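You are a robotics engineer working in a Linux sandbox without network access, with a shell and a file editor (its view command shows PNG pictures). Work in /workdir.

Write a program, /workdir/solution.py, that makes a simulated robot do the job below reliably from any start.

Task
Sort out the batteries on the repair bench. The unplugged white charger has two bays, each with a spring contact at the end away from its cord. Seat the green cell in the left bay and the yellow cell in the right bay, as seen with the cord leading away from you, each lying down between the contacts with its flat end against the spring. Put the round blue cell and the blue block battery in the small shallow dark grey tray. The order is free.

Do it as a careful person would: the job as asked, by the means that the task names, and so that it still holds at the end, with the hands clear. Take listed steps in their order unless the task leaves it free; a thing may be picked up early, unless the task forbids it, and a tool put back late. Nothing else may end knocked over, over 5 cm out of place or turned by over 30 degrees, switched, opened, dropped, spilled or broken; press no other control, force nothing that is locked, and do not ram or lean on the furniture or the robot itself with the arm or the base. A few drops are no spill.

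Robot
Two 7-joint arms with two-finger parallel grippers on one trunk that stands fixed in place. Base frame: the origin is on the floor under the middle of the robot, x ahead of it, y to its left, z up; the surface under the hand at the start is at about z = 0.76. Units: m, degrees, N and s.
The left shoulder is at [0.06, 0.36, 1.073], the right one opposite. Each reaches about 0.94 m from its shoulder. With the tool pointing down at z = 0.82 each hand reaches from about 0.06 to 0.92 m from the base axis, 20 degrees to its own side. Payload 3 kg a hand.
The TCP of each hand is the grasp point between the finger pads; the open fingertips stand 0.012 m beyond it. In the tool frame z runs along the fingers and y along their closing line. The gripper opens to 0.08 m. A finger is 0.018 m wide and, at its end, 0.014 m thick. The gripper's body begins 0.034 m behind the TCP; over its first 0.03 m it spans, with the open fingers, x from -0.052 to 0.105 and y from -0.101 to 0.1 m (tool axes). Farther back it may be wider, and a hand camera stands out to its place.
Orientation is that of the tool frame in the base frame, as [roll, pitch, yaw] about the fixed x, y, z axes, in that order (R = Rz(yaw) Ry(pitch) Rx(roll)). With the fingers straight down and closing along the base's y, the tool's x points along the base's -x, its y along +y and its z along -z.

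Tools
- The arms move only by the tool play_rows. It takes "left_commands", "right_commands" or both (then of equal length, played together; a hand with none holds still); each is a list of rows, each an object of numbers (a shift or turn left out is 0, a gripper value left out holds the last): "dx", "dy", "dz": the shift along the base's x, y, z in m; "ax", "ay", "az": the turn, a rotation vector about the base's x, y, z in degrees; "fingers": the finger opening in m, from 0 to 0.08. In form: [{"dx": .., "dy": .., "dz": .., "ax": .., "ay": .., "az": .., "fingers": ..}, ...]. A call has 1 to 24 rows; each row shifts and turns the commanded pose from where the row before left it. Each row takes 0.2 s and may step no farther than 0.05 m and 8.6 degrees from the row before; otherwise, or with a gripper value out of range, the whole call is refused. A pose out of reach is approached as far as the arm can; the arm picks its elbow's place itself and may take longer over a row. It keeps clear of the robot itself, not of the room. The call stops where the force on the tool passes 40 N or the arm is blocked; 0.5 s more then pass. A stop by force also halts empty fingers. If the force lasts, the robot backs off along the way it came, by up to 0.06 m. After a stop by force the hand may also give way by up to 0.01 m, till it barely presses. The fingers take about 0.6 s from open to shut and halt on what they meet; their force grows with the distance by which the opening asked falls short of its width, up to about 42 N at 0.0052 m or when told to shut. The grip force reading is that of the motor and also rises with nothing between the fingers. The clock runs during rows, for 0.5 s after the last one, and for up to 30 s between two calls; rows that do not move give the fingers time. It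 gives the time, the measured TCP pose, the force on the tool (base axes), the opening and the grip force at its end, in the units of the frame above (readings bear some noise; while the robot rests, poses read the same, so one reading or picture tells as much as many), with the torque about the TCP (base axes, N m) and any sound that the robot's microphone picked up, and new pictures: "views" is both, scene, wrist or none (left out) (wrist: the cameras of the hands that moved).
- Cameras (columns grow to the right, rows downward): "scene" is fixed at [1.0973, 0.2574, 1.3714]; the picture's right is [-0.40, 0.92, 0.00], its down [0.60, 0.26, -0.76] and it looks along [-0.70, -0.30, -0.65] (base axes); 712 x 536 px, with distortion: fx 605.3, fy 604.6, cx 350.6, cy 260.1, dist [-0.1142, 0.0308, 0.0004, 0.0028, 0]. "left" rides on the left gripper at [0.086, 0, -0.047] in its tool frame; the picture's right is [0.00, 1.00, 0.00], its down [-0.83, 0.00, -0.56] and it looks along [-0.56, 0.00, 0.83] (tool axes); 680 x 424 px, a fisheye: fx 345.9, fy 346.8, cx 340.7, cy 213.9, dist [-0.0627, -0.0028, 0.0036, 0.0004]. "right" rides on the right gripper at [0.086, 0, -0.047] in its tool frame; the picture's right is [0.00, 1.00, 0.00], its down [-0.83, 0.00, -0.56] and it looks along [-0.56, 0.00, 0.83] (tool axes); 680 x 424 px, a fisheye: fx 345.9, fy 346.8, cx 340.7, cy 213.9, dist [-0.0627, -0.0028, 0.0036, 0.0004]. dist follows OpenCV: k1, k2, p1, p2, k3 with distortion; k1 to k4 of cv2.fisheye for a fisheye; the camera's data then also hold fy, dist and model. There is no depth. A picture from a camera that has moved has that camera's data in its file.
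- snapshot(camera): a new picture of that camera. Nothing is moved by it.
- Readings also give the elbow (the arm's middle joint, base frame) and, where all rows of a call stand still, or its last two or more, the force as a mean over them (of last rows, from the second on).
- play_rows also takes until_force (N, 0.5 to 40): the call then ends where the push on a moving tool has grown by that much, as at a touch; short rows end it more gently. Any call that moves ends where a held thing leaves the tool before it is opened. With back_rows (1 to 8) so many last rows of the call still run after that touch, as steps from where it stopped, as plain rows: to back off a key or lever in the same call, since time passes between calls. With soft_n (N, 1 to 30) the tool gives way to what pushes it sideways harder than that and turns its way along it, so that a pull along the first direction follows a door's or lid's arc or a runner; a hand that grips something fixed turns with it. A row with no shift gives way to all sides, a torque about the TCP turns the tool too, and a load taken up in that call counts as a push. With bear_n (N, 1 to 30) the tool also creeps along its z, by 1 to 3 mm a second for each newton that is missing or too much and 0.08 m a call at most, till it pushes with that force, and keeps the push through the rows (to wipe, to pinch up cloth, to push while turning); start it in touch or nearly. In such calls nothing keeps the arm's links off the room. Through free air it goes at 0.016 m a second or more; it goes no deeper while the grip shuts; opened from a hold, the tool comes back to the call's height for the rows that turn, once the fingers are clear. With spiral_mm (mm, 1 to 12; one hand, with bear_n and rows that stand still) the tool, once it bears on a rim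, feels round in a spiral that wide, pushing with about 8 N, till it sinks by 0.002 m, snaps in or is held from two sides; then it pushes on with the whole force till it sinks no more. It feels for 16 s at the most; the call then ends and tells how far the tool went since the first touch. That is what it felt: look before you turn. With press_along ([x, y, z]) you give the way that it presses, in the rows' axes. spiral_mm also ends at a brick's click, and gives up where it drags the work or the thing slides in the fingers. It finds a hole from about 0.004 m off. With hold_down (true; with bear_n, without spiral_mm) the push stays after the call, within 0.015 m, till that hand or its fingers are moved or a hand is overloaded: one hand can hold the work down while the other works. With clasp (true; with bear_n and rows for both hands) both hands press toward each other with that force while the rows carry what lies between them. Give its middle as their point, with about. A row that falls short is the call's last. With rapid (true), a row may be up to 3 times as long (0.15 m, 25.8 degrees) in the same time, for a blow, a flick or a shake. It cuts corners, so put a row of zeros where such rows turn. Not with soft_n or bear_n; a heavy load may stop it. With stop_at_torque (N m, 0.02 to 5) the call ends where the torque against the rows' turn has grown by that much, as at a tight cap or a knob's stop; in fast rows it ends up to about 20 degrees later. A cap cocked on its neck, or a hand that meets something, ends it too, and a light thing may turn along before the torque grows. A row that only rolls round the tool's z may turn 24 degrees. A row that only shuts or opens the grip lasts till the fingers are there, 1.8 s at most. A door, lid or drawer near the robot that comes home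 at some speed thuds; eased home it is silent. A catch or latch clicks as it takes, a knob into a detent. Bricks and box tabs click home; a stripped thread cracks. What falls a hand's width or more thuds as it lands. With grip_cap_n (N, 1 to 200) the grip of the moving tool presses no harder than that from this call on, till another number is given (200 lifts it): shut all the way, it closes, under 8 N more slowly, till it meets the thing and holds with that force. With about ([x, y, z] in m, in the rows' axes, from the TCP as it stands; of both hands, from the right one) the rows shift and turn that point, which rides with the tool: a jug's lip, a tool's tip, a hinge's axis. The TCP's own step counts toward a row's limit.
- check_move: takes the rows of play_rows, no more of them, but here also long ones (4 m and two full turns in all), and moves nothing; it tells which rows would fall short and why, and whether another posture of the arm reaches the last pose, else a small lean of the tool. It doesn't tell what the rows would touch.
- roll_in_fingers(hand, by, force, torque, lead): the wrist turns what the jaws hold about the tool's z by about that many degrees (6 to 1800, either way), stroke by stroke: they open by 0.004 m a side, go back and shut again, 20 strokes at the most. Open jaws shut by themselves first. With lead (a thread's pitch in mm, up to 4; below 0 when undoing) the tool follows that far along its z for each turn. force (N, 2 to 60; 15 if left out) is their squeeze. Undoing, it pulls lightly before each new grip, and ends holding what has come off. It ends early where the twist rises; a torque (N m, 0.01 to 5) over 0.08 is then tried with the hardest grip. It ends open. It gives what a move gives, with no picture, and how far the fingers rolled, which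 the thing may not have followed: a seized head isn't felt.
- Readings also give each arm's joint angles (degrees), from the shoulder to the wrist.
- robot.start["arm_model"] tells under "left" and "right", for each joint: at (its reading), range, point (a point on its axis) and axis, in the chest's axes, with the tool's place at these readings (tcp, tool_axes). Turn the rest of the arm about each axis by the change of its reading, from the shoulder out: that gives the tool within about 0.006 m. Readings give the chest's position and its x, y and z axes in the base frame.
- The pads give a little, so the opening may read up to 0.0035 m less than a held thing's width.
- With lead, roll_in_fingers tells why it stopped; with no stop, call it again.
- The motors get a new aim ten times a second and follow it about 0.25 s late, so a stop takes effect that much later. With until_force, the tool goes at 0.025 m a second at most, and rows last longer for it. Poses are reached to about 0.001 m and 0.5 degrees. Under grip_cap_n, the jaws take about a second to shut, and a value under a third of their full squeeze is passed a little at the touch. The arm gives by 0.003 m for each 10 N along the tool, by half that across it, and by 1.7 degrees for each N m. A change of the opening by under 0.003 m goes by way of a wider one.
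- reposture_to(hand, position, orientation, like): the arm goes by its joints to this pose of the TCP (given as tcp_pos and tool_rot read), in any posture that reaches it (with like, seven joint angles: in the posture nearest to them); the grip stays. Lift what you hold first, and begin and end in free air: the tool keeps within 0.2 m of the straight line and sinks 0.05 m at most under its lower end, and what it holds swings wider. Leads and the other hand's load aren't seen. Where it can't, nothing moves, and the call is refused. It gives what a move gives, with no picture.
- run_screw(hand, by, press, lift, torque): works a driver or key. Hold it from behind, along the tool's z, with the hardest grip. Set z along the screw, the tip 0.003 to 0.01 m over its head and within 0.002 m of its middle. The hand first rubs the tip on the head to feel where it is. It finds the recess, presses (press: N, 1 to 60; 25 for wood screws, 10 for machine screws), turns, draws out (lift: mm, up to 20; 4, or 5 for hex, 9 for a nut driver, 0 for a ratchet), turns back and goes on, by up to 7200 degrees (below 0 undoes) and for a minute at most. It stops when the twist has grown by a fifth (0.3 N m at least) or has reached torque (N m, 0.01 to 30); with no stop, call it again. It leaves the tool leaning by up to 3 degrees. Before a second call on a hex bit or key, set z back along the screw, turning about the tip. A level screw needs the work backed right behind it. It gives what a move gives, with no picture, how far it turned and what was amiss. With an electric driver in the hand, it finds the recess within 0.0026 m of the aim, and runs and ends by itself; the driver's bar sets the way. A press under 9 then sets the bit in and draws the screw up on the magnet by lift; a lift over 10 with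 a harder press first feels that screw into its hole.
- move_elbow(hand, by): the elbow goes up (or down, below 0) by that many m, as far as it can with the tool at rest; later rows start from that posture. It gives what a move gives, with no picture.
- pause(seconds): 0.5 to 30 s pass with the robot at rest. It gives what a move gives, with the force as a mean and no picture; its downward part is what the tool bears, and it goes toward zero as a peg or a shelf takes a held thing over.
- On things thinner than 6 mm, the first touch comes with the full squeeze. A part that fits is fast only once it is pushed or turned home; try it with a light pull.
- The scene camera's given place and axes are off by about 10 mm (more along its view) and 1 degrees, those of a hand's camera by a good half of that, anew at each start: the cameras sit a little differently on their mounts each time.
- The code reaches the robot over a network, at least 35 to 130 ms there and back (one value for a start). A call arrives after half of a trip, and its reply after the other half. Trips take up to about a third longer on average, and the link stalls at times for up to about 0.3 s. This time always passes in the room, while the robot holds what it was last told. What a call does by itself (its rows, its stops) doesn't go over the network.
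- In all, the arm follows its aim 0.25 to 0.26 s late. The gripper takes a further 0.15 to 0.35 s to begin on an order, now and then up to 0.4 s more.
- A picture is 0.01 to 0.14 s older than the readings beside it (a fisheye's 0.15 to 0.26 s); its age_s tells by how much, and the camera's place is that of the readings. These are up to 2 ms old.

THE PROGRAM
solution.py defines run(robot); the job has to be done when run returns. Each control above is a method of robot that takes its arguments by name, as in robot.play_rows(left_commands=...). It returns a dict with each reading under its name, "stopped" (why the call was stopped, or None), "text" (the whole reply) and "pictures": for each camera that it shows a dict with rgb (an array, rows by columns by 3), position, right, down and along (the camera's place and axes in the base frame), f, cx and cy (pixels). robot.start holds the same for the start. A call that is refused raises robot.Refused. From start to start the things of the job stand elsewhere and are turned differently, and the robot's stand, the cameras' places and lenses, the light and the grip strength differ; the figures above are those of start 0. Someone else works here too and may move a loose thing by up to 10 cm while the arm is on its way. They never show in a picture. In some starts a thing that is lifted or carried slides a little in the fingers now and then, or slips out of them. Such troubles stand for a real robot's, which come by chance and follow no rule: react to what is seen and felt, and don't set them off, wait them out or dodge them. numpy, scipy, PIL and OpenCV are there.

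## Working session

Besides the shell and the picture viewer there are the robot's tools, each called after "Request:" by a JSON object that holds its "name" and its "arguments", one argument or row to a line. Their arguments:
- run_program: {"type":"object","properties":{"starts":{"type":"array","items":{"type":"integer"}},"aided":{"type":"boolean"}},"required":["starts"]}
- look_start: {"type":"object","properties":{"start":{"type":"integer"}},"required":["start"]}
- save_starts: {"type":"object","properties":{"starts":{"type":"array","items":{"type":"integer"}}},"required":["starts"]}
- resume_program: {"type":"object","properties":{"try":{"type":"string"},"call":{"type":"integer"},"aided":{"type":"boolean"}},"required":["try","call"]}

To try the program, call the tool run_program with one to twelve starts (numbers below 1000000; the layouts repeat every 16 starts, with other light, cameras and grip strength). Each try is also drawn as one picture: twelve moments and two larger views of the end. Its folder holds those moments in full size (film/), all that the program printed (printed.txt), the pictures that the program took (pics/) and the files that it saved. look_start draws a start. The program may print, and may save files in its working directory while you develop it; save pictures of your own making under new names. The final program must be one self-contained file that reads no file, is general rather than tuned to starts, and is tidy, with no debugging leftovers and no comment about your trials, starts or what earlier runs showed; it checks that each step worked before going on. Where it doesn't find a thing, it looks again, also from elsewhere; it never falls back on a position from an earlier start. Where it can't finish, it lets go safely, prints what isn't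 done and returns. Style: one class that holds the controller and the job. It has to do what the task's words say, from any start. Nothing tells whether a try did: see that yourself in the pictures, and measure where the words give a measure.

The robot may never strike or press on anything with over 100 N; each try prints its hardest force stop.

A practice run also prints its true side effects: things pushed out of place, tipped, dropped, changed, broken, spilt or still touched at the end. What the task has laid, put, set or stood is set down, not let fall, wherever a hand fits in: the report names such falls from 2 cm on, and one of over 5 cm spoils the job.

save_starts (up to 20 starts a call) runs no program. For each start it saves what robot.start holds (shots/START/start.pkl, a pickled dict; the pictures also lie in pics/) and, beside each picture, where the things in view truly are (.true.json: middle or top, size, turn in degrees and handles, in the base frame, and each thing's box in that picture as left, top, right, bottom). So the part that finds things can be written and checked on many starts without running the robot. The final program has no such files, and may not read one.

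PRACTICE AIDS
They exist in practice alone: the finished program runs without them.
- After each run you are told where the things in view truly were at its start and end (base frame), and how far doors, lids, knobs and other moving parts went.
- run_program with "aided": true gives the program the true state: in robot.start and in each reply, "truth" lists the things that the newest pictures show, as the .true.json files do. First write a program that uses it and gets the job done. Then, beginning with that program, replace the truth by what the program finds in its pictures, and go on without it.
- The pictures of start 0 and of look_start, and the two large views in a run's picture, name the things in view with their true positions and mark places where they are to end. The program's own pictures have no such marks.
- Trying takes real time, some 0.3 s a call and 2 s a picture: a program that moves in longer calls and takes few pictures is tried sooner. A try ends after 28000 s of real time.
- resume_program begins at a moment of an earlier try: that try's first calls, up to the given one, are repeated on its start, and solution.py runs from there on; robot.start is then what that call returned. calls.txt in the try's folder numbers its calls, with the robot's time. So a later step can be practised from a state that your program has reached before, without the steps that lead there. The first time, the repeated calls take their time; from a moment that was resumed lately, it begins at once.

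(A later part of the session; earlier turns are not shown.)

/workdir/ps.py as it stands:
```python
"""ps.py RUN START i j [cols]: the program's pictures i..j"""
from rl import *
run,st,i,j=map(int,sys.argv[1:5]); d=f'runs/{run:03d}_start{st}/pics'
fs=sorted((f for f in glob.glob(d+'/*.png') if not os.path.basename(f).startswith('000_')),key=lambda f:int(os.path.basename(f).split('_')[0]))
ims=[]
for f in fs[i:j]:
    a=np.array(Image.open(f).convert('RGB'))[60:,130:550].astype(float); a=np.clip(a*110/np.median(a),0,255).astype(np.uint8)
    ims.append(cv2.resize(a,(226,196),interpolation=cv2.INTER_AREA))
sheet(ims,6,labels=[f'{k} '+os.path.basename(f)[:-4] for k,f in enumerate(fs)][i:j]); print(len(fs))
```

Request:
{"name": "run_program", "arguments": {
  "starts": [136,137,138,139,140,141,142,143,144,145,146,147]
}}

```text
start 136: the program ran to its end; ended at 481 s after 303 calls; force stops 0; side effects: none; picture: runs/025_start136/film.png
truly, at the start (base frame, m): rechargeable cell middle [0.777, 0.216, 0.767], turned 96.0 degrees; left charger bay top [0.808, 0.025, 0.786], turned -90.0 degrees; rechargeable cell middle [0.764, -0.148, 0.767], turned -99.0 degrees; right charger bay top [0.808, -0.025, 0.786], turned -90.0 degrees; rechargeable cell middle [0.66, -0.13, 0.767], turned -90.0 degrees; cell tray top [0.522, 0.178, 0.764], turned -133.0 degrees; block battery middle [0.488, 0.089, 0.784], turned 60.0 degrees; cell tray middle [0.522, 0.178, 0.766], turned -133.0 degrees; left spring contact middle [0.783, 0.025, 0.793], slid to -0.0 (shut 0.0, open 0.005); tool drawer middle [0.63, 0.335, 0.623], slid to 0.0 (shut 0.0, open 0.32); right spring contact middle [0.783, -0.025, 0.793], slid to -0.0 (shut 0.0, open 0.005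); battery charger middle [0.83, 0.0, 0.779], turned -90.0 degrees
truly, at the end (base frame, m): rechargeable cell middle [0.809, 0.025, 0.793], turned -90.0 degrees; left charger bay top [0.808, 0.025, 0.786], turned -90.0 degrees; rechargeable cell middle [0.809, -0.024, 0.793], turned -90.0 degrees; right charger bay top [0.808, -0.025, 0.786], turned -90.0 degrees; rechargeable cell middle [0.512, 0.166, 0.771], turned -134.0 degrees; cell tray top [0.522, 0.178, 0.764], turned -133.0 degrees; block battery middle [0.532, 0.189, 0.788], turned 136.0 degrees
truly, parts that move: left spring contact slides from 0 (shut) to 5 (open) mm: -0 at the start, -0 to 2.7 on the way, 1.9 at the end; tool drawer slides from 0 (shut) to 320 (open) mm: 0 at the start, 0 to 0 on the way, 0 at the end; right spring contact slides from 0 (shut) to 5 (open) mm: -0 at the start, -0 to 2.7 on the way, 2 at the end; lead drawer slides from 0 (shut) to 320 (open) mm: 0 at the start, 0 to 0 on the way, 0 at the end; soldering station switch turns from -12 (shut) to 12 (open) degrees: -12 at the start, -12 to -12 on the way, -12 at the end; cleaning cupboard door turns from 0 (shut) to 100 (open) degrees: 0 at the start, 0 to 0 on the way, 0 at the end; heat knob turns from 0 (shut) to 270 (open) degrees: 0 at the start, 0 to 0 on the way, 0 at the end; disc player play key slides from 0 (shut) to 2 (open) mm: -0 at the start, -0 to -0 on the way, -0 at the end
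All four batteries are in place.

start 137: the program ran to its end; ended at 540 s after 345 calls; force stops 0; side effects: none; picture: runs/025_start137/film.png
truly, at the start (base frame, m): rechargeable cell middle [0.677, 0.165, 0.767], turned -40.0 degrees; left charger bay top [0.708, 0.025, 0.786], turned -90.0 degrees; rechargeable cell middle [0.673, -0.105, 0.767], turned 39.0 degrees; right charger bay top [0.708, -0.025, 0.786], turned -90.0 degrees; rechargeable cell middle [0.593, -0.122, 0.767], turned 121.0 degrees; cell tray top [0.395, 0.033, 0.764], turned 107.0 degrees; block battery middle [0.747, 0.125, 0.784], turned -117.0 degrees; left spring contact middle [0.683, 0.025, 0.793], slid to -0.0 (shut 0.0, open 0.005); right spring contact middle [0.683, -0.025, 0.793], slid to -0.0 (shut 0.0, open 0.005); battery charger middle [0.73, 0.0, 0.779], turned -90.0 degrees; pedal circuit board middle [0.865, 0.25, 0.77], turned -86.0 degrees; open pedal shell middle [0.84, 0.395, 0.778], turned -114.0 degrees; cell tray middle [0.395, 0.033, 0.766], turned 107.0 degrees; heat knob middle [0.99, 0.285, 0.822], turned to 0.0 degrees (shut 0.0, open 270.0); cordless soldering iron middle [1.045, 0.185, 0.832], turned -90.0 degrees
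truly, at the end (base frame, m): rechargeable cell middle [0.709, 0.025, 0.793], turned -90.0 degrees; left charger bay top [0.709, 0.025, 0.786], turned -90.0 degrees; rechargeable cell middle [0.709, -0.024, 0.793], turned 90.0 degrees; right charger bay top [0.708, -0.025, 0.786], turned -90.0 degrees; rechargeable cell middle [0.398, 0.018, 0.771], turned 107.0 degrees; cell tray top [0.395, 0.033, 0.764], turned 107.0 degrees; block battery middle [0.39, 0.047, 0.788], turned -164.0 degrees
truly, parts that move: left spring contact slides from 0 (shut) to 5 (open) mm: -0 at the start, -0 to 2.4 on the way, 1.9 at the end; right spring contact slides from 0 (shut) to 5 (open) mm: -0 at the start, -0 to 2.5 on the way, 2 at the end; heat knob turns from 0 (shut) to 270 (open) degrees: 0 at the start, 0 to 0 on the way, 0 at the end; lead drawer slides from 0 (shut) to 320 (open) mm: 0 at the start, 0 to 0 on the way, 0 at the end; tool drawer slides from 0 (shut) to 320 (open) mm: 0 at the start, 0 to 0 on the way, 0 at the end; soldering station switch turns from -12 (shut) to 12 (open) degrees: -12 at the start, -12 to -12 on the way, -12 at the end; disc player lid turns from 0 (shut) to 95 (open) degrees: -0 at the start, -0 to -0 on the way, -0 at the end
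The yellow cell: it slipped out of the fingers.
The yellow cell: it slipped out of the fingers.
The yellow cell: it slipped out of the fingers.
All four batteries are in place.

start 138: the program ran to its end; ended at 517 s after 337 calls; force stops 0; side effects: none; picture: runs/025_start138/film.png
truly, at the start (base frame, m): rechargeable cell middle [0.767, 0.17, 0.767], turned 116.0 degrees; left charger bay top [0.808, 0.025, 0.786], turned -90.0 degrees; rechargeable cell middle [0.785, -0.104, 0.767], turned 156.0 degrees; right charger bay top [0.808, -0.025, 0.786], turned -90.0 degrees; rechargeable cell middle [0.689, -0.124, 0.767], turned 38.0 degrees; cell tray top [0.509, -0.021, 0.764], turned -151.0 degrees; block battery middle [0.748, 0.283, 0.784], turned 65.0 degrees; cell tray middle [0.509, -0.021, 0.766], turned -151.0 degrees; tool drawer middle [0.63, 0.335, 0.623], slid to 0.0 (shut 0.0, open 0.32); right spring contact middle [0.783, -0.025, 0.793], slid to -0.0 (shut 0.0, open 0.005); left spring contact middle [0.783, 0.025, 0.793], slid to -0.0 (shut 0.0, open 0.005); battery charger middle [0.83, 0.0, 0.779], turned -90.0 degrees; pliers middle [0.824, 0.575, 0.768], turned -62.0 degrees
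truly, at the end (base frame, m): rechargeable cell middle [0.81, 0.023, 0.793], turned -89.0 degrees; left charger bay top [0.809, 0.024, 0.786], turned -89.0 degrees; rechargeable cell middle [0.811, -0.025, 0.793], turned -89.0 degrees; right charger bay top [0.81, -0.026, 0.786], turned -89.0 degrees; rechargeable cell middle [0.523, -0.014, 0.771], turned 29.0 degrees; cell tray top [0.509, -0.021, 0.764], turned -151.0 degrees; block battery middle [0.495, -0.029, 0.788], turned -62.0 degrees
truly, parts that move: tool drawer slides from 0 (shut) to 320 (open) mm: 0 at the start, 0 to 0 on the way, 0 at the end; right spring contact slides from 0 (shut) to 5 (open) mm: -0 at the start, -0 to 2.6 on the way, 2 at the end; left spring contact slides from 0 (shut) to 5 (open) mm: -0 at the start, -0 to 2.1 on the way, 1.9 at the end; lead drawer slides from 0 (shut) to 320 (open) mm: 0 at the start, 0 to 0 on the way, 0 at the end; heat knob turns from 0 (shut) to 270 (open) degrees: 0 at the start, 0 to 0 on the way, 0 at the end; soldering station switch turns from -12 (shut) to 12 (open) degrees: -12 at the start, -12 to -12 on the way, -12 at the end; disc player play key slides from 0 (shut) to 2 (open) mm: -0 at the start, -0 to -0 on the way, -0 at the end
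All four batteries are in place.

start 139: the program ran to its end; ended at 389 s after 262 calls; force stops 0; side effects: none; picture: runs/025_start139/film.png
truly, at the start (base frame, m): rechargeable cell middle [0.718, 0.099, 0.767], turned -20.0 degrees; left charger bay top [0.758, -0.025, 0.786], turned -90.0 degrees; rechargeable cell middle [0.71, -0.18, 0.767], turned -90.0 degrees; right charger bay top [0.758, -0.075, 0.786], turned -90.0 degrees; rechargeable cell middle [0.64, -0.165, 0.767], turned 62.0 degrees; cell tray top [0.439, -0.059, 0.764], turned 119.0 degrees; block battery middle [0.496, 0.065, 0.784], turned 18.0 degrees; left spring contact middle [0.733, -0.025, 0.793], slid to -0.0 (shut 0.0, open 0.005); right spring contact middle [0.733, -0.075, 0.793], slid to -0.0 (shut 0.0, open 0.005); cell tray middle [0.439, -0.059, 0.766], turned 119.0 degrees; open pedal shell middle [0.89, 0.345, 0.778], turned -114.0 degrees; pedal circuit board middle [0.915, 0.2, 0.77], turned -86.0 degrees; battery charger middle [0.78, -0.05, 0.779], turned -90.0 degrees; lesson disc middle [0.895, -0.395, 0.761], turned -50.0 degrees; pliers middle [0.774, 0.525, 0.768], turned -62.0 degrees; string packet middle [0.82, -0.61, 0.763], turned -73.0 degrees
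truly, at the end (base frame, m): rechargeable cell middle [0.758, -0.026, 0.793], turned -90.0 degrees; left charger bay top [0.758, -0.026, 0.786], turned -90.0 degrees; rechargeable cell middle [0.758, -0.074, 0.793], turned -90.0 degrees; right charger bay top [0.758, -0.076, 0.786], turned -90.0 degrees; rechargeable cell middle [0.444, -0.073, 0.771], turned 119.0 degrees; cell tray top [0.439, -0.059, 0.764], turned 119.0 degrees; block battery middle [0.427, -0.047, 0.788], turned 28.0 degrees
truly, parts that move: left spring contact slides from 0 (shut) to 5 (open) mm: -0 at the start, -0 to 2.2 on the way, 1.9 at the end; right spring contact slides from 0 (shut) to 5 (open) mm: -0 at the start, -0 to 2.1 on the way, 2 at the end; lead drawer slides from 0 (shut) to 320 (open) mm: 0 at the start, 0 to 0 on the way, 0 at the end; disc player play key slides from 0 (shut) to 2 (open) mm: -0 at the start, -0 to -0 on the way, -0 at the end; tool drawer slides from 0 (shut) to 320 (open) mm: 0 at the start, 0 to 0 on the way, 0 at the end; soldering station switch turns from -12 (shut) to 12 (open) degrees: -12 at the start, -12 to -12 on the way, -12 at the end
All four batteries are in place.

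start 140: the program ran to its end; ended at 668 s after 440 calls; force stops 0; side effects: none; picture: runs/025_start140/film.png
truly, at the start (base frame, m): rechargeable cell middle [0.748, 0.162, 0.767], turned 75.0 degrees; left charger bay top [0.808, -0.025, 0.786], turned -90.0 degrees; rechargeable cell middle [0.754, -0.196, 0.767], turned 104.0 degrees; right charger bay top [0.808, -0.075, 0.786], turned -90.0 degrees; rechargeable cell middle [0.699, -0.191, 0.767], turned 19.0 degrees; cell tray top [0.498, -0.215, 0.764], turned 43.0 degrees; block battery middle [0.744, 0.208, 0.784], turned 9.0 degrees; cell tray middle [0.498, -0.215, 0.766], turned 43.0 degrees; left spring contact middle [0.783, -0.025, 0.793], slid to -0.0 (shut 0.0, open 0.005); right spring contact middle [0.783, -0.075, 0.793], slid to -0.0 (shut 0.0, open 0.005); battery charger middle [0.83, -0.05, 0.779], turned -90.0 degrees; tool drawer middle [0.63, 0.285, 0.623], slid to 0.0 (shut 0.0, open 0.32); pedal circuit board middle [0.965, 0.2, 0.77], turned -86.0 degrees; open pedal shell middle [0.94, 0.345, 0.778], turned -114.0 degrees
truly, at the end (base frame, m): rechargeable cell middle [0.809, -0.024, 0.793], turned -90.0 degrees; left charger bay top [0.808, -0.025, 0.786], turned -90.0 degrees; rechargeable cell middle [0.809, -0.074, 0.793], turned -90.0 degrees; right charger bay top [0.809, -0.075, 0.786], turned -90.0 degrees; rechargeable cell middle [0.509, -0.206, 0.771], turned 43.0 degrees; cell tray top [0.498, -0.215, 0.764], turned 43.0 degrees; block battery middle [0.486, -0.227, 0.788], turned -47.0 degrees; cell tray middle [0.498, -0.215, 0.766], turned 43.0 degrees
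truly, parts that move: left spring contact slides from 0 (shut) to 5 (open) mm: -0 at the start, -0 to 2.7 on the way, 1.9 at the end; right spring contact slides from 0 (shut) to 5 (open) mm: -0 at the start, -0 to 2.2 on the way, 2 at the end; tool drawer slides from 0 (shut) to 320 (open) mm: 0 at the start, 0 to 0 on the way, 0 at the end; soldering station switch turns from -12 (shut) to 12 (open) degrees: -12 at the start, -12 to -12 on the way, -12 at the end; lead drawer slides from 0 (shut) to 320 (open) mm: 0 at the start, 0 to 0 on the way, 0 at the end; heat knob turns from 0 (shut) to 270 (open) degrees: 0 at the start, 0 to 0 on the way, 0 at the end; disc player lid turns from 0 (shut) to 95 (open) degrees: -0 at the start, -0 to -0 on the way, -0 at the end; disc player play key slides from 0 (shut) to 2 (open) mm: -0 at the start, -0 to -0 on the way, -0 at the end
The green cell: it slipped out of the fingers.
The green cell: it slipped out of the fingers.
The yellow cell: it slipped out of the fingers.
All four batteries are in place.

start 141: the program ran to its end; ended at 936 s after 516 calls; force stops 0; side effects: none; picture: runs/025_start141/film.png
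truly, at the start (base frame, m): rechargeable cell middle [0.659, 0.243, 0.767], turned -150.0 degrees; left charger bay top [0.708, 0.025, 0.786], turned -90.0 degrees; rechargeable cell middle [0.665, -0.109, 0.767], turned -92.0 degrees; right charger bay top [0.708, -0.025, 0.786], turned -90.0 degrees; rechargeable cell middle [0.582, -0.112, 0.767], turned 41.0 degrees; cell tray top [0.408, 0.183, 0.764], turned 109.0 degrees; block battery middle [0.518, 0.299, 0.784], turned -21.0 degrees; cell tray middle [0.408, 0.183, 0.766], turned 109.0 degrees; right spring contact middle [0.683, -0.025, 0.793], slid to -0.0 (shut 0.0, open 0.005); left spring contact middle [0.683, 0.025, 0.793], slid to -0.0 (shut 0.0, open 0.005); battery charger middle [0.73, 0.0, 0.779], turned -90.0 degrees; lesson disc middle [0.845, -0.345, 0.761], turned -50.0 degrees; tool drawer middle [0.53, 0.335, 0.623], slid to 0.0 (shut 0.0, open 0.32); music disc middle [0.9, -0.215, 0.761], turned -90.0 degrees; open pedal shell middle [0.84, 0.395, 0.778], turned -114.0 degrees; pliers middle [0.724, 0.575, 0.768], turned -62.0 degrees
truly, at the end (base frame, m): rechargeable cell middle [0.707, 0.023, 0.793], turned -89.0 degrees; left charger bay top [0.707, 0.025, 0.786], turned -89.0 degrees; rechargeable cell middle [0.729, -0.067, 0.767], turned 97.0 degrees; right charger bay top [0.708, -0.025, 0.786], turned -89.0 degrees; rechargeable cell middle [0.413, 0.17, 0.771], turned 109.0 degrees; cell tray top [0.408, 0.183, 0.764], turned 109.0 degrees; block battery middle [0.403, 0.198, 0.788], turned 19.0 degrees; cell tray middle [0.408, 0.183, 0.766], turned 109.0 degrees
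truly, parts that move: right spring contact slides from 0 (shut) to 5 (open) mm: -0 at the start, -0 to -0 on the way, -0 at the end; left spring contact slides from 0 (shut) to 5 (open) mm: -0 at the start, -0 to 2.3 on the way, 2 at the end; tool drawer slides from 0 (shut) to 320 (open) mm: 0 at the start, 0 to 0 on the way, 0 at the end; lead drawer slides from 0 (shut) to 320 (open) mm: 0 at the start, 0 to 0 on the way, 0 at the end; soldering station switch turns from -12 (shut) to 12 (open) degrees: -12 at the start, -12 to -12 on the way, -12 at the end; heat knob turns from 0 (shut) to 270 (open) degrees: 0 at the start, 0 to 0 on the way, 0 at the end; disc player play key slides from 0 (shut) to 2 (open) mm: -0 at the start, -0 to -0 on the way, -0 at the end; disc player lid turns from 0 (shut) to 95 (open) degrees: -0 at the start, -0 to -0 on the way, -0 at the end
The yellow cell: it slipped out of the fingers.
The yellow cell: it slipped out of the fingers.
The yellow cell: it slipped out of the fingers.
The yellow cell: the hand cannot get at it.
The yellow cell: the hand cannot get at it.
The yellow cell: the hand cannot get at it.
The yellow cell: the hand cannot get at it.
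The yellow cell: the hand cannot get at it.
The yellow cell: the hand cannot get at it.
The yellow cell: the hand cannot get at it.
The yellow cell: the hand cannot get at it.
The yellow cell: the hand cannot get at it.
The yellow cell: the hand cannot get at it.
The yellow cell: the hand cannot get at it.
The yellow cell: the hand cannot get at it.
The yellow cell: the hand cannot get at it.
The yellow cell: the hand cannot get at it.
The yellow cell: the hand cannot get at it.
The yellow cell: the hand cannot get at it.
The yellow cell: the hand cannot get at it.
The yellow cell: the hand cannot get at it.
Not done: yellow cell.

start 142: the program ran to its end; ended at 393 s after 259 calls; force stops 0; side effects: none; picture: runs/025_start142/film.png
truly, at the start (base frame, m): rechargeable cell middle [0.74, 0.151, 0.767], turned 158.0 degrees; left charger bay top [0.808, 0.075, 0.786], turned -90.0 degrees; rechargeable cell middle [0.746, -0.07, 0.767], turned -122.0 degrees; right charger bay top [0.808, 0.025, 0.786], turned -90.0 degrees; rechargeable cell middle [0.683, -0.068, 0.767], turned -91.0 degrees; cell tray top [0.511, 0.034, 0.764], turned 2.0 degrees; block battery middle [0.609, 0.424, 0.784], turned 161.0 degrees; right spring contact middle [0.783, 0.025, 0.793], slid to -0.0 (shut 0.0, open 0.005); left spring contact middle [0.783, 0.075, 0.793], slid to -0.0 (shut 0.0, open 0.005); cell tray middle [0.511, 0.034, 0.766], turned 2.0 degrees; battery charger middle [0.83, 0.05, 0.779], turned -90.0 degrees; lesson disc middle [0.945, -0.295, 0.761], turned -50.0 degrees; lead drawer middle [0.63, -0.285, 0.623], slid to 0.0 (shut 0.0, open 0.32); music disc middle [1.0, -0.165, 0.761], turned -90.0 degrees
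truly, at the end (base frame, m): rechargeable cell middle [0.81, 0.075, 0.793], turned -90.0 degrees; left charger bay top [0.809, 0.075, 0.786], turned -90.0 degrees; rechargeable cell middle [0.809, 0.024, 0.793], turned -90.0 degrees; right charger bay top [0.809, 0.025, 0.786], turned -90.0 degrees; rechargeable cell middle [0.529, 0.038, 0.771], turned 2.0 degrees; cell tray top [0.511, 0.034, 0.764], turned 2.0 degrees; block battery middle [0.499, 0.036, 0.788], turned 91.0 degrees
truly, parts that move: right spring contact slides from 0 (shut) to 5 (open) mm: -0 at the start, -0 to 2.3 on the way, 2 at the end; left spring contact slides from 0 (shut) to 5 (open) mm: -0 at the start, -0 to 2.3 on the way, 1.9 at the end; lead drawer slides from 0 (shut) to 320 (open) mm: 0 at the start, 0 to 0 on the way, 0 at the end; tool drawer slides from 0 (shut) to 320 (open) mm: 0 at the start, 0 to 0 on the way, 0 at the end; soldering station switch turns from -12 (shut) to 12 (open) degrees: -12 at the start, -12 to -12 on the way, -12 at the end
All four batteries are in place.

start 143: the program ran to its end; ended at 438 s after 304 calls; force stops 0; side effects: none; picture: runs/025_start143/film.png
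truly, at the start (base frame, m): rechargeable cell middle [0.694, 0.138, 0.767], turned -61.0 degrees; left charger bay top [0.758, 0.075, 0.786], turned -90.0 degrees; rechargeable cell middle [0.71, -0.08, 0.767], turned -90.0 degrees; right charger bay top [0.758, 0.025, 0.786], turned -90.0 degrees; rechargeable cell middle [0.638, -0.076, 0.767], turned -100.0 degrees; cell tray top [0.524, -0.086, 0.764], turned 73.0 degrees; block battery middle [0.611, 0.402, 0.784], turned 19.0 degrees; cell tray middle [0.524, -0.086, 0.766], turned 73.0 degrees; lesson disc middle [0.895, -0.295, 0.761], turned -50.0 degrees; right spring contact middle [0.733, 0.025, 0.793], slid to -0.0 (shut 0.0, open 0.005); string packet middle [0.82, -0.51, 0.763], turned -73.0 degrees; left spring contact middle [0.733, 0.075, 0.793], slid to -0.0 (shut 0.0, open 0.005)
truly, at the end (base frame, m): rechargeable cell middle [0.76, 0.074, 0.793], turned -91.0 degrees; left charger bay top [0.759, 0.075, 0.786], turned -91.0 degrees; rechargeable cell middle [0.759, 0.026, 0.793], turned -91.0 degrees; right charger bay top [0.759, 0.025, 0.786], turned -91.0 degrees; rechargeable cell middle [0.525, -0.07, 0.771], turned -107.0 degrees; cell tray top [0.524, -0.086, 0.764], turned 73.0 degrees; block battery middle [0.52, -0.102, 0.788], turned -18.0 degrees
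truly, parts that move: right spring contact slides from 0 (shut) to 5 (open) mm: -0 at the start, -0 to 2.6 on the way, 2 at the end; left spring contact slides from 0 (shut) to 5 (open) mm: -0 at the start, -0 to 2.1 on the way, 1.9 at the end; lead drawer slides from 0 (shut) to 320 (open) mm: 0 at the start, 0 to 0 on the way, 0 at the end; disc player play key slides from 0 (shut) to 2 (open) mm: -0 at the start, -0 to -0 on the way, -0 at the end; tool drawer slides from 0 (shut) to 320 (open) mm: 0 at the start, 0 to 0 on the way, 0 at the end; disc player lid turns from 0 (shut) to 95 (open) degrees: -0 at the start, -0 to -0 on the way, -0 at the end
The block battery: it slipped out of the fingers.
All four batteries are in place.

start 144: the program ran to its end; ended at 454 s after 296 calls; force stops 0; side effects: none; picture: runs/025_start144/film.png
truly, at the start (base frame, m): rechargeable cell middle [0.717, 0.187, 0.767], turned -129.0 degrees; left charger bay top [0.758, -0.025, 0.786], turned -90.0 degrees; rechargeable cell middle [0.71, -0.18, 0.767], turned -90.0 degrees; right charger bay top [0.758, -0.075, 0.786], turned -90.0 degrees; rechargeable cell middle [0.632, -0.185, 0.767], turned 111.0 degrees; cell tray top [0.477, 0.128, 0.764], turned -35.0 degrees; block battery middle [0.654, 0.119, 0.784], turned -179.0 degrees; cell tray middle [0.477, 0.128, 0.766], turned -35.0 degrees; right spring contact middle [0.733, -0.075, 0.793], slid to -0.0 (shut 0.0, open 0.005); left spring contact middle [0.733, -0.025, 0.793], slid to -0.0 (shut 0.0, open 0.005); battery charger middle [0.78, -0.05, 0.779], turned -90.0 degrees; tool drawer middle [0.58, 0.285, 0.623], slid to 0.0 (shut 0.0, open 0.32)
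truly, at the end (base frame, m): rechargeable cell middle [0.76, -0.026, 0.793], turned -90.0 degrees; left charger bay top [0.76, -0.024, 0.786], turned -90.0 degrees; rechargeable cell middle [0.76, -0.073, 0.793], turned -90.0 degrees; right charger bay top [0.759, -0.074, 0.786], turned -90.0 degrees; rechargeable cell middle [0.489, 0.12, 0.771], turned 145.0 degrees; cell tray top [0.477, 0.128, 0.764], turned -35.0 degrees; block battery middle [0.466, 0.137, 0.788], turned -125.0 degrees
truly, parts that move: right spring contact slides from 0 (shut) to 5 (open) mm: -0 at the start, -0 to 2.7 on the way, 2 at the end; left spring contact slides from 0 (shut) to 5 (open) mm: -0 at the start, -0 to 2.7 on the way, 1.9 at the end; tool drawer slides from 0 (shut) to 320 (open) mm: 0 at the start, 0 to 0 on the way, 0 at the end; lead drawer slides from 0 (shut) to 320 (open) mm: 0 at the start, 0 to 0 on the way, 0 at the end; cleaning cupboard door turns from 0 (shut) to 100 (open) degrees: 0 at the start, 0 to 0 on the way, 0 at the end; soldering station switch turns from -12 (shut) to 12 (open) degrees: -12 at the start, -12 to -12 on the way, -12 at the end; heat knob turns from 0 (shut) to 270 (open) degrees: 0 at the start, 0 to 0 on the way, 0 at the end; disc player play key slides from 0 (shut) to 2 (open) mm: -0 at the start, -0 to -0 on the way, -0 at the end
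The blue cell: it slipped out of the fingers.
All four batteries are in place.

start 145: the program ran to its end; ended at 1076 s after 632 calls; force stops 1, the hardest at 40 N; side effects: none; picture: runs/025_start145/film.png
truly, at the start (base frame, m): rechargeable cell middle [0.697, 0.184, 0.767], turned -150.0 degrees; left charger bay top [0.758, -0.025, 0.786], turned -90.0 degrees; rechargeable cell middle [0.71, -0.18, 0.767], turned -90.0 degrees; right charger bay top [0.758, -0.075, 0.786], turned -90.0 degrees; rechargeable cell middle [0.635, -0.161, 0.767], turned 4.0 degrees; cell tray top [0.541, -0.232, 0.764], turned 45.0 degrees; block battery middle [0.473, 0.103, 0.784], turned 120.0 degrees; cell tray middle [0.541, -0.232, 0.766], turned 45.0 degrees; left spring contact middle [0.733, -0.025, 0.793], slid to -0.0 (shut 0.0, open 0.005); right spring contact middle [0.733, -0.075, 0.793], slid to -0.0 (shut 0.0, open 0.005); battery charger middle [0.78, -0.05, 0.779], turned -90.0 degrees; pedal circuit board middle [0.915, 0.2, 0.77], turned -86.0 degrees; open pedal shell middle [0.89, 0.345, 0.778], turned -114.0 degrees
truly, at the end (base frame, m): rechargeable cell middle [0.759, -0.025, 0.793], turned -90.0 degrees; left charger bay top [0.759, -0.025, 0.786], turned -91.0 degrees; rechargeable cell middle [0.759, -0.076, 0.793], turned 84.0 degrees; right charger bay top [0.759, -0.075, 0.786], turned -91.0 degrees; rechargeable cell middle [0.555, -0.223, 0.771], turned -134.0 degrees; cell tray top [0.542, -0.232, 0.764], turned 45.0 degrees; block battery middle [0.531, -0.241, 0.788], turned 136.0 degrees; cell tray middle [0.542, -0.232, 0.766], turned 45.0 degrees
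truly, parts that move: left spring contact slides from 0 (shut) to 5 (open) mm: -0 at the start, -0 to 2.6 on the way, 2 at the end; right spring contact slides from 0 (shut) to 5 (open) mm: -0 at the start, -0 to 2.5 on the way, 1.9 at the end; tool drawer slides from 0 (shut) to 320 (open) mm: 0 at the start, 0 to 0 on the way, 0 at the end; soldering station switch turns from -12 (shut) to 12 (open) degrees: -12 at the start, -12 to -12 on the way, -12 at the end; heat knob turns from 0 (shut) to 270 (open) degrees: 0 at the start, 0 to 0 on the way, 0 at the end; lead drawer slides from 0 (shut) to 320 (open) mm: 0 at the start, 0 to 0 on the way, 0 at the end
The blue cell: it slipped out of the fingers.
The block battery: it slipped out of the fingers.
The green cell: it slipped out of the fingers.
The green cell: the green cell is not to be seen.
The yellow cell: it slipped out of the fingers.
All four batteries are in place.

start 146: the program ran to its end; ended at 448 s after 274 calls; force stops 0; side effects: none; picture: runs/025_start146/film.png
truly, at the start (base frame, m): rechargeable cell middle [0.706, 0.219, 0.767], turned 161.0 degrees; left charger bay top [0.758, 0.025, 0.786], turned -90.0 degrees; rechargeable cell middle [0.691, -0.127, 0.767], turned -32.0 degrees; right charger bay top [0.758, -0.025, 0.786], turned -90.0 degrees; rechargeable cell middle [0.61, -0.13, 0.767], turned -90.0 degrees; cell tray top [0.598, 0.162, 0.764], turned 104.0 degrees; block battery middle [0.458, 0.339, 0.784], turned -114.0 degrees; right spring contact middle [0.733, -0.025, 0.793], slid to -0.0 (shut 0.0, open 0.005); left spring contact middle [0.733, 0.025, 0.793], slid to -0.0 (shut 0.0, open 0.005); cell tray middle [0.598, 0.162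, 0.766], turned 104.0 degrees; battery charger middle [0.78, 0.0, 0.779], turned -90.0 degrees; open pedal shell middle [0.89, 0.395, 0.778], turned -114.0 degrees; pedal circuit board middle [0.915, 0.25, 0.77], turned -86.0 degrees; pliers middle [0.774, 0.575, 0.768], turned -62.0 degrees
truly, at the end (base frame, m): rechargeable cell middle [0.761, 0.023, 0.793], turned -89.0 degrees; left charger bay top [0.76, 0.025, 0.786], turned -89.0 degrees; rechargeable cell middle [0.761, -0.025, 0.793], turned -89.0 degrees; right charger bay top [0.761, -0.025, 0.786], turned -89.0 degrees; rechargeable cell middle [0.603, 0.147, 0.771], turned -76.0 degrees; cell tray top [0.598, 0.162, 0.764], turned 104.0 degrees; block battery middle [0.595, 0.177, 0.788], turned -166.0 degrees
truly, parts that move: right spring contact slides from 0 (shut) to 5 (open) mm: -0 at the start, -0 to 2.7 on the way, 2 at the end; left spring contact slides from 0 (shut) to 5 (open) mm: -0 at the start, -0 to 2.7 on the way, 1.9 at the end; soldering station switch turns from -12 (shut) to 12 (open) degrees: -12 at the start, -12 to -12 on the way, -12 at the end; heat knob turns from 0 (shut) to 270 (open) degrees: 0 at the start, 0 to 0 on the way, 0 at the end; tool drawer slides from 0 (shut) to 320 (open) mm: 0 at the start, 0 to 0 on the way, 0 at the end; disc player play key slides from 0 (shut) to 2 (open) mm: -0 at the start, -0 to -0 on the way, -0 at the end
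All four batteries are in place.

start 147: the program ran to its end; ended at 422 s after 286 calls; force stops 0; side effects: none; picture: runs/025_start147/film.png
truly, at the start (base frame, m): rechargeable cell middle [0.666, 0.228, 0.767], turned 134.0 degrees; left charger bay top [0.708, 0.075, 0.786], turned -90.0 degrees; rechargeable cell middle [0.644, -0.06, 0.767], turned 47.0 degrees; right charger bay top [0.708, 0.025, 0.786], turned -90.0 degrees; rechargeable cell middle [0.572, -0.067, 0.767], turned -92.0 degrees; cell tray top [0.457, -0.024, 0.764], turned -110.0 degrees; block battery middle [0.415, 0.165, 0.784], turned -131.0 degrees; left spring contact middle [0.683, 0.075, 0.793], slid to -0.0 (shut 0.0, open 0.005); right spring contact middle [0.683, 0.025, 0.793], slid to -0.0 (shut 0.0, open 0.005); lesson disc middle [0.845, -0.295, 0.761], turned -50.0 degrees; battery charger middle [0.73, 0.05, 0.779], turned -90.0 degrees; cell tray middle [0.457, -0.024, 0.766], turned -110.0 degrees; pedal circuit board middle [0.865, 0.3, 0.77], turned -86.0 degrees; music disc middle [0.9, -0.165, 0.761], turned -90.0 degrees; open pedal shell middle [0.84, 0.445, 0.778], turned -114.0 degrees; string packet middle [0.77, -0.51, 0.763], turned -73.0 degrees
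truly, at the end (base frame, m): rechargeable cell middle [0.709, 0.076, 0.793], turned 90.0 degrees; left charger bay top [0.709, 0.075, 0.786], turned -90.0 degrees; rechargeable cell middle [0.709, 0.024, 0.793], turned -90.0 degrees; right charger bay top [0.708, 0.025, 0.786], turned -90.0 degrees; rechargeable cell middle [0.453, -0.039, 0.771], turned -110.0 degrees; cell tray top [0.457, -0.024, 0.764], turned -110.0 degrees; block battery middle [0.461, -0.01, 0.788], turned 160.0 degrees
truly, parts that move: left spring contact slides from 0 (shut) to 5 (open) mm: -0 at the start, -0 to 2.3 on the way, 1.9 at the end; right spring contact slides from 0 (shut) to 5 (open) mm: -0 at the start, -0 to 2.3 on the way, 2 at the end; lead drawer slides from 0 (shut) to 320 (open) mm: 0 at the start, 0 to 0 on the way, 0 at the end; tool drawer slides from 0 (shut) to 320 (open) mm: 0 at the start, 0 to 0 on the way, 0 at the end; soldering station switch turns from -12 (shut) to 12 (open) degrees: -12 at the start, -12 to -12 on the way, -12 at the end; heat knob turns from 0 (shut) to 270 (open) degrees: 0 at the start, 0 to 0 on the way, 0 at the end; disc player lid turns from 0 (shut) to 95 (open) degrees: -0 at the start, -0 to -0 on the way, -0 at the end
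The green cell: it is no longer where it was.
All four batteries are in place.
```

```bash
cd /workdir
python pv.py 025 137:708,-25 145:759,-75,759,-25 147:709,75 && cp v/a.png v/pol25.png && python ps.py 025 141 36 66
```

```text
100
```

View /workdir/v/pol25.png

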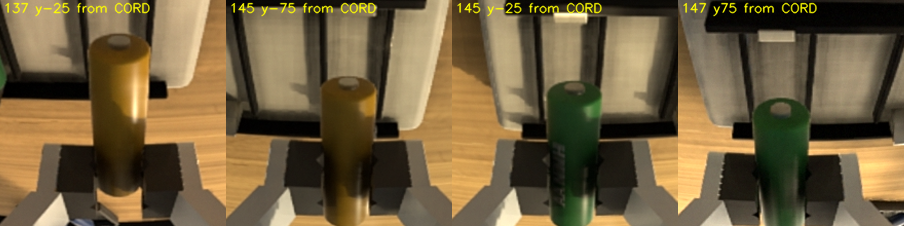

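View /workdir/v/a.png

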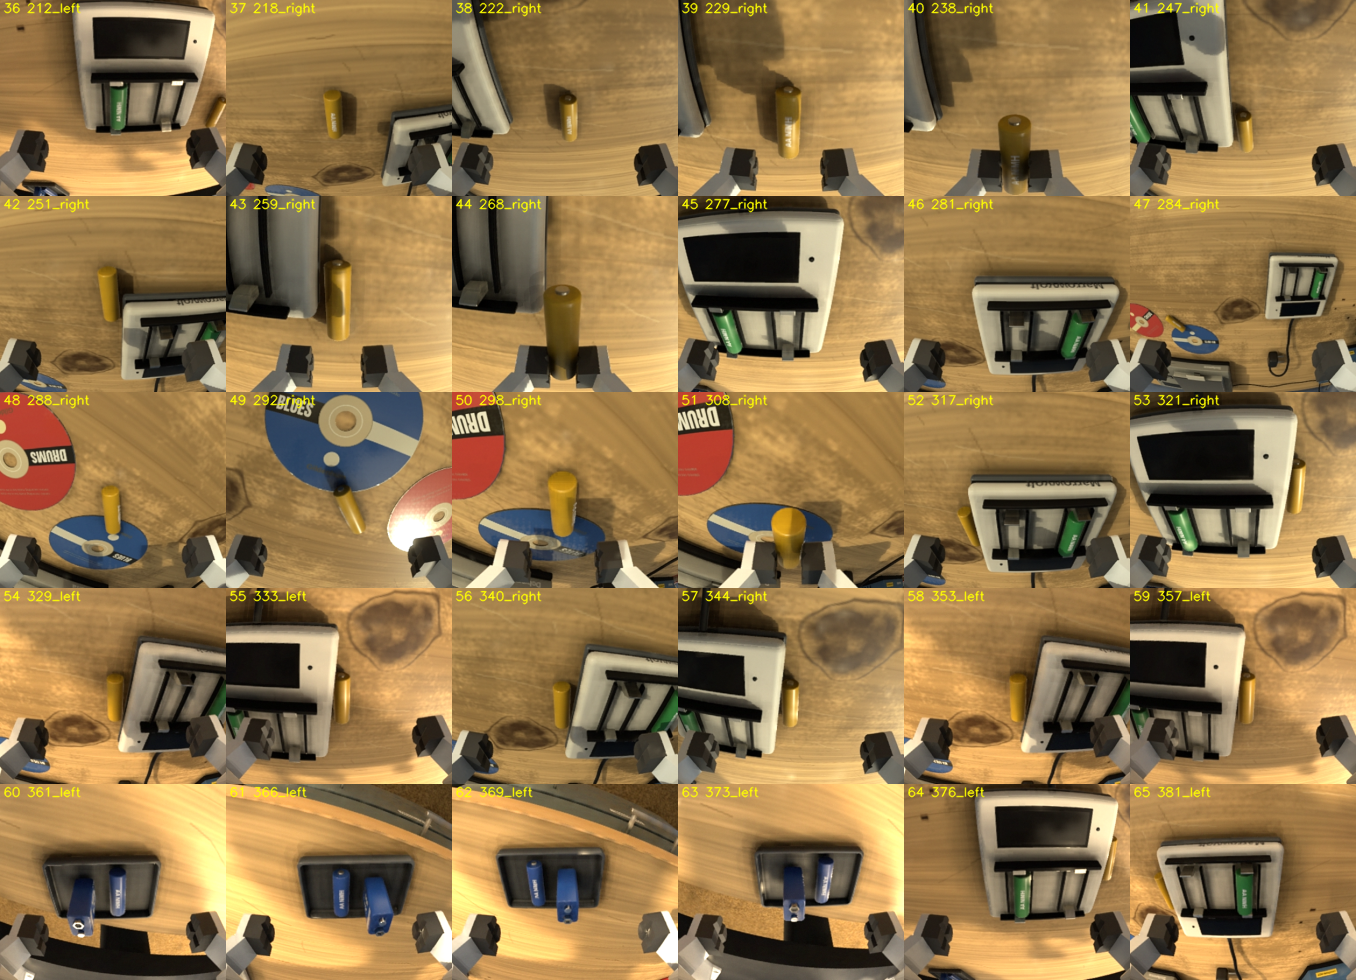

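```bash
cd /workdir && grep -v "play_rows$\|snapshot$\|check_move$" runs/025_start145/calls.txt | head; python ps.py 025 145 42 96
```

```text
269 446.0 s reposture_to
306 522.1 s reposture_to
341 601.4 s reposture_to
363 648.9 s reposture_to
503 879.2 s reposture_to
130
```

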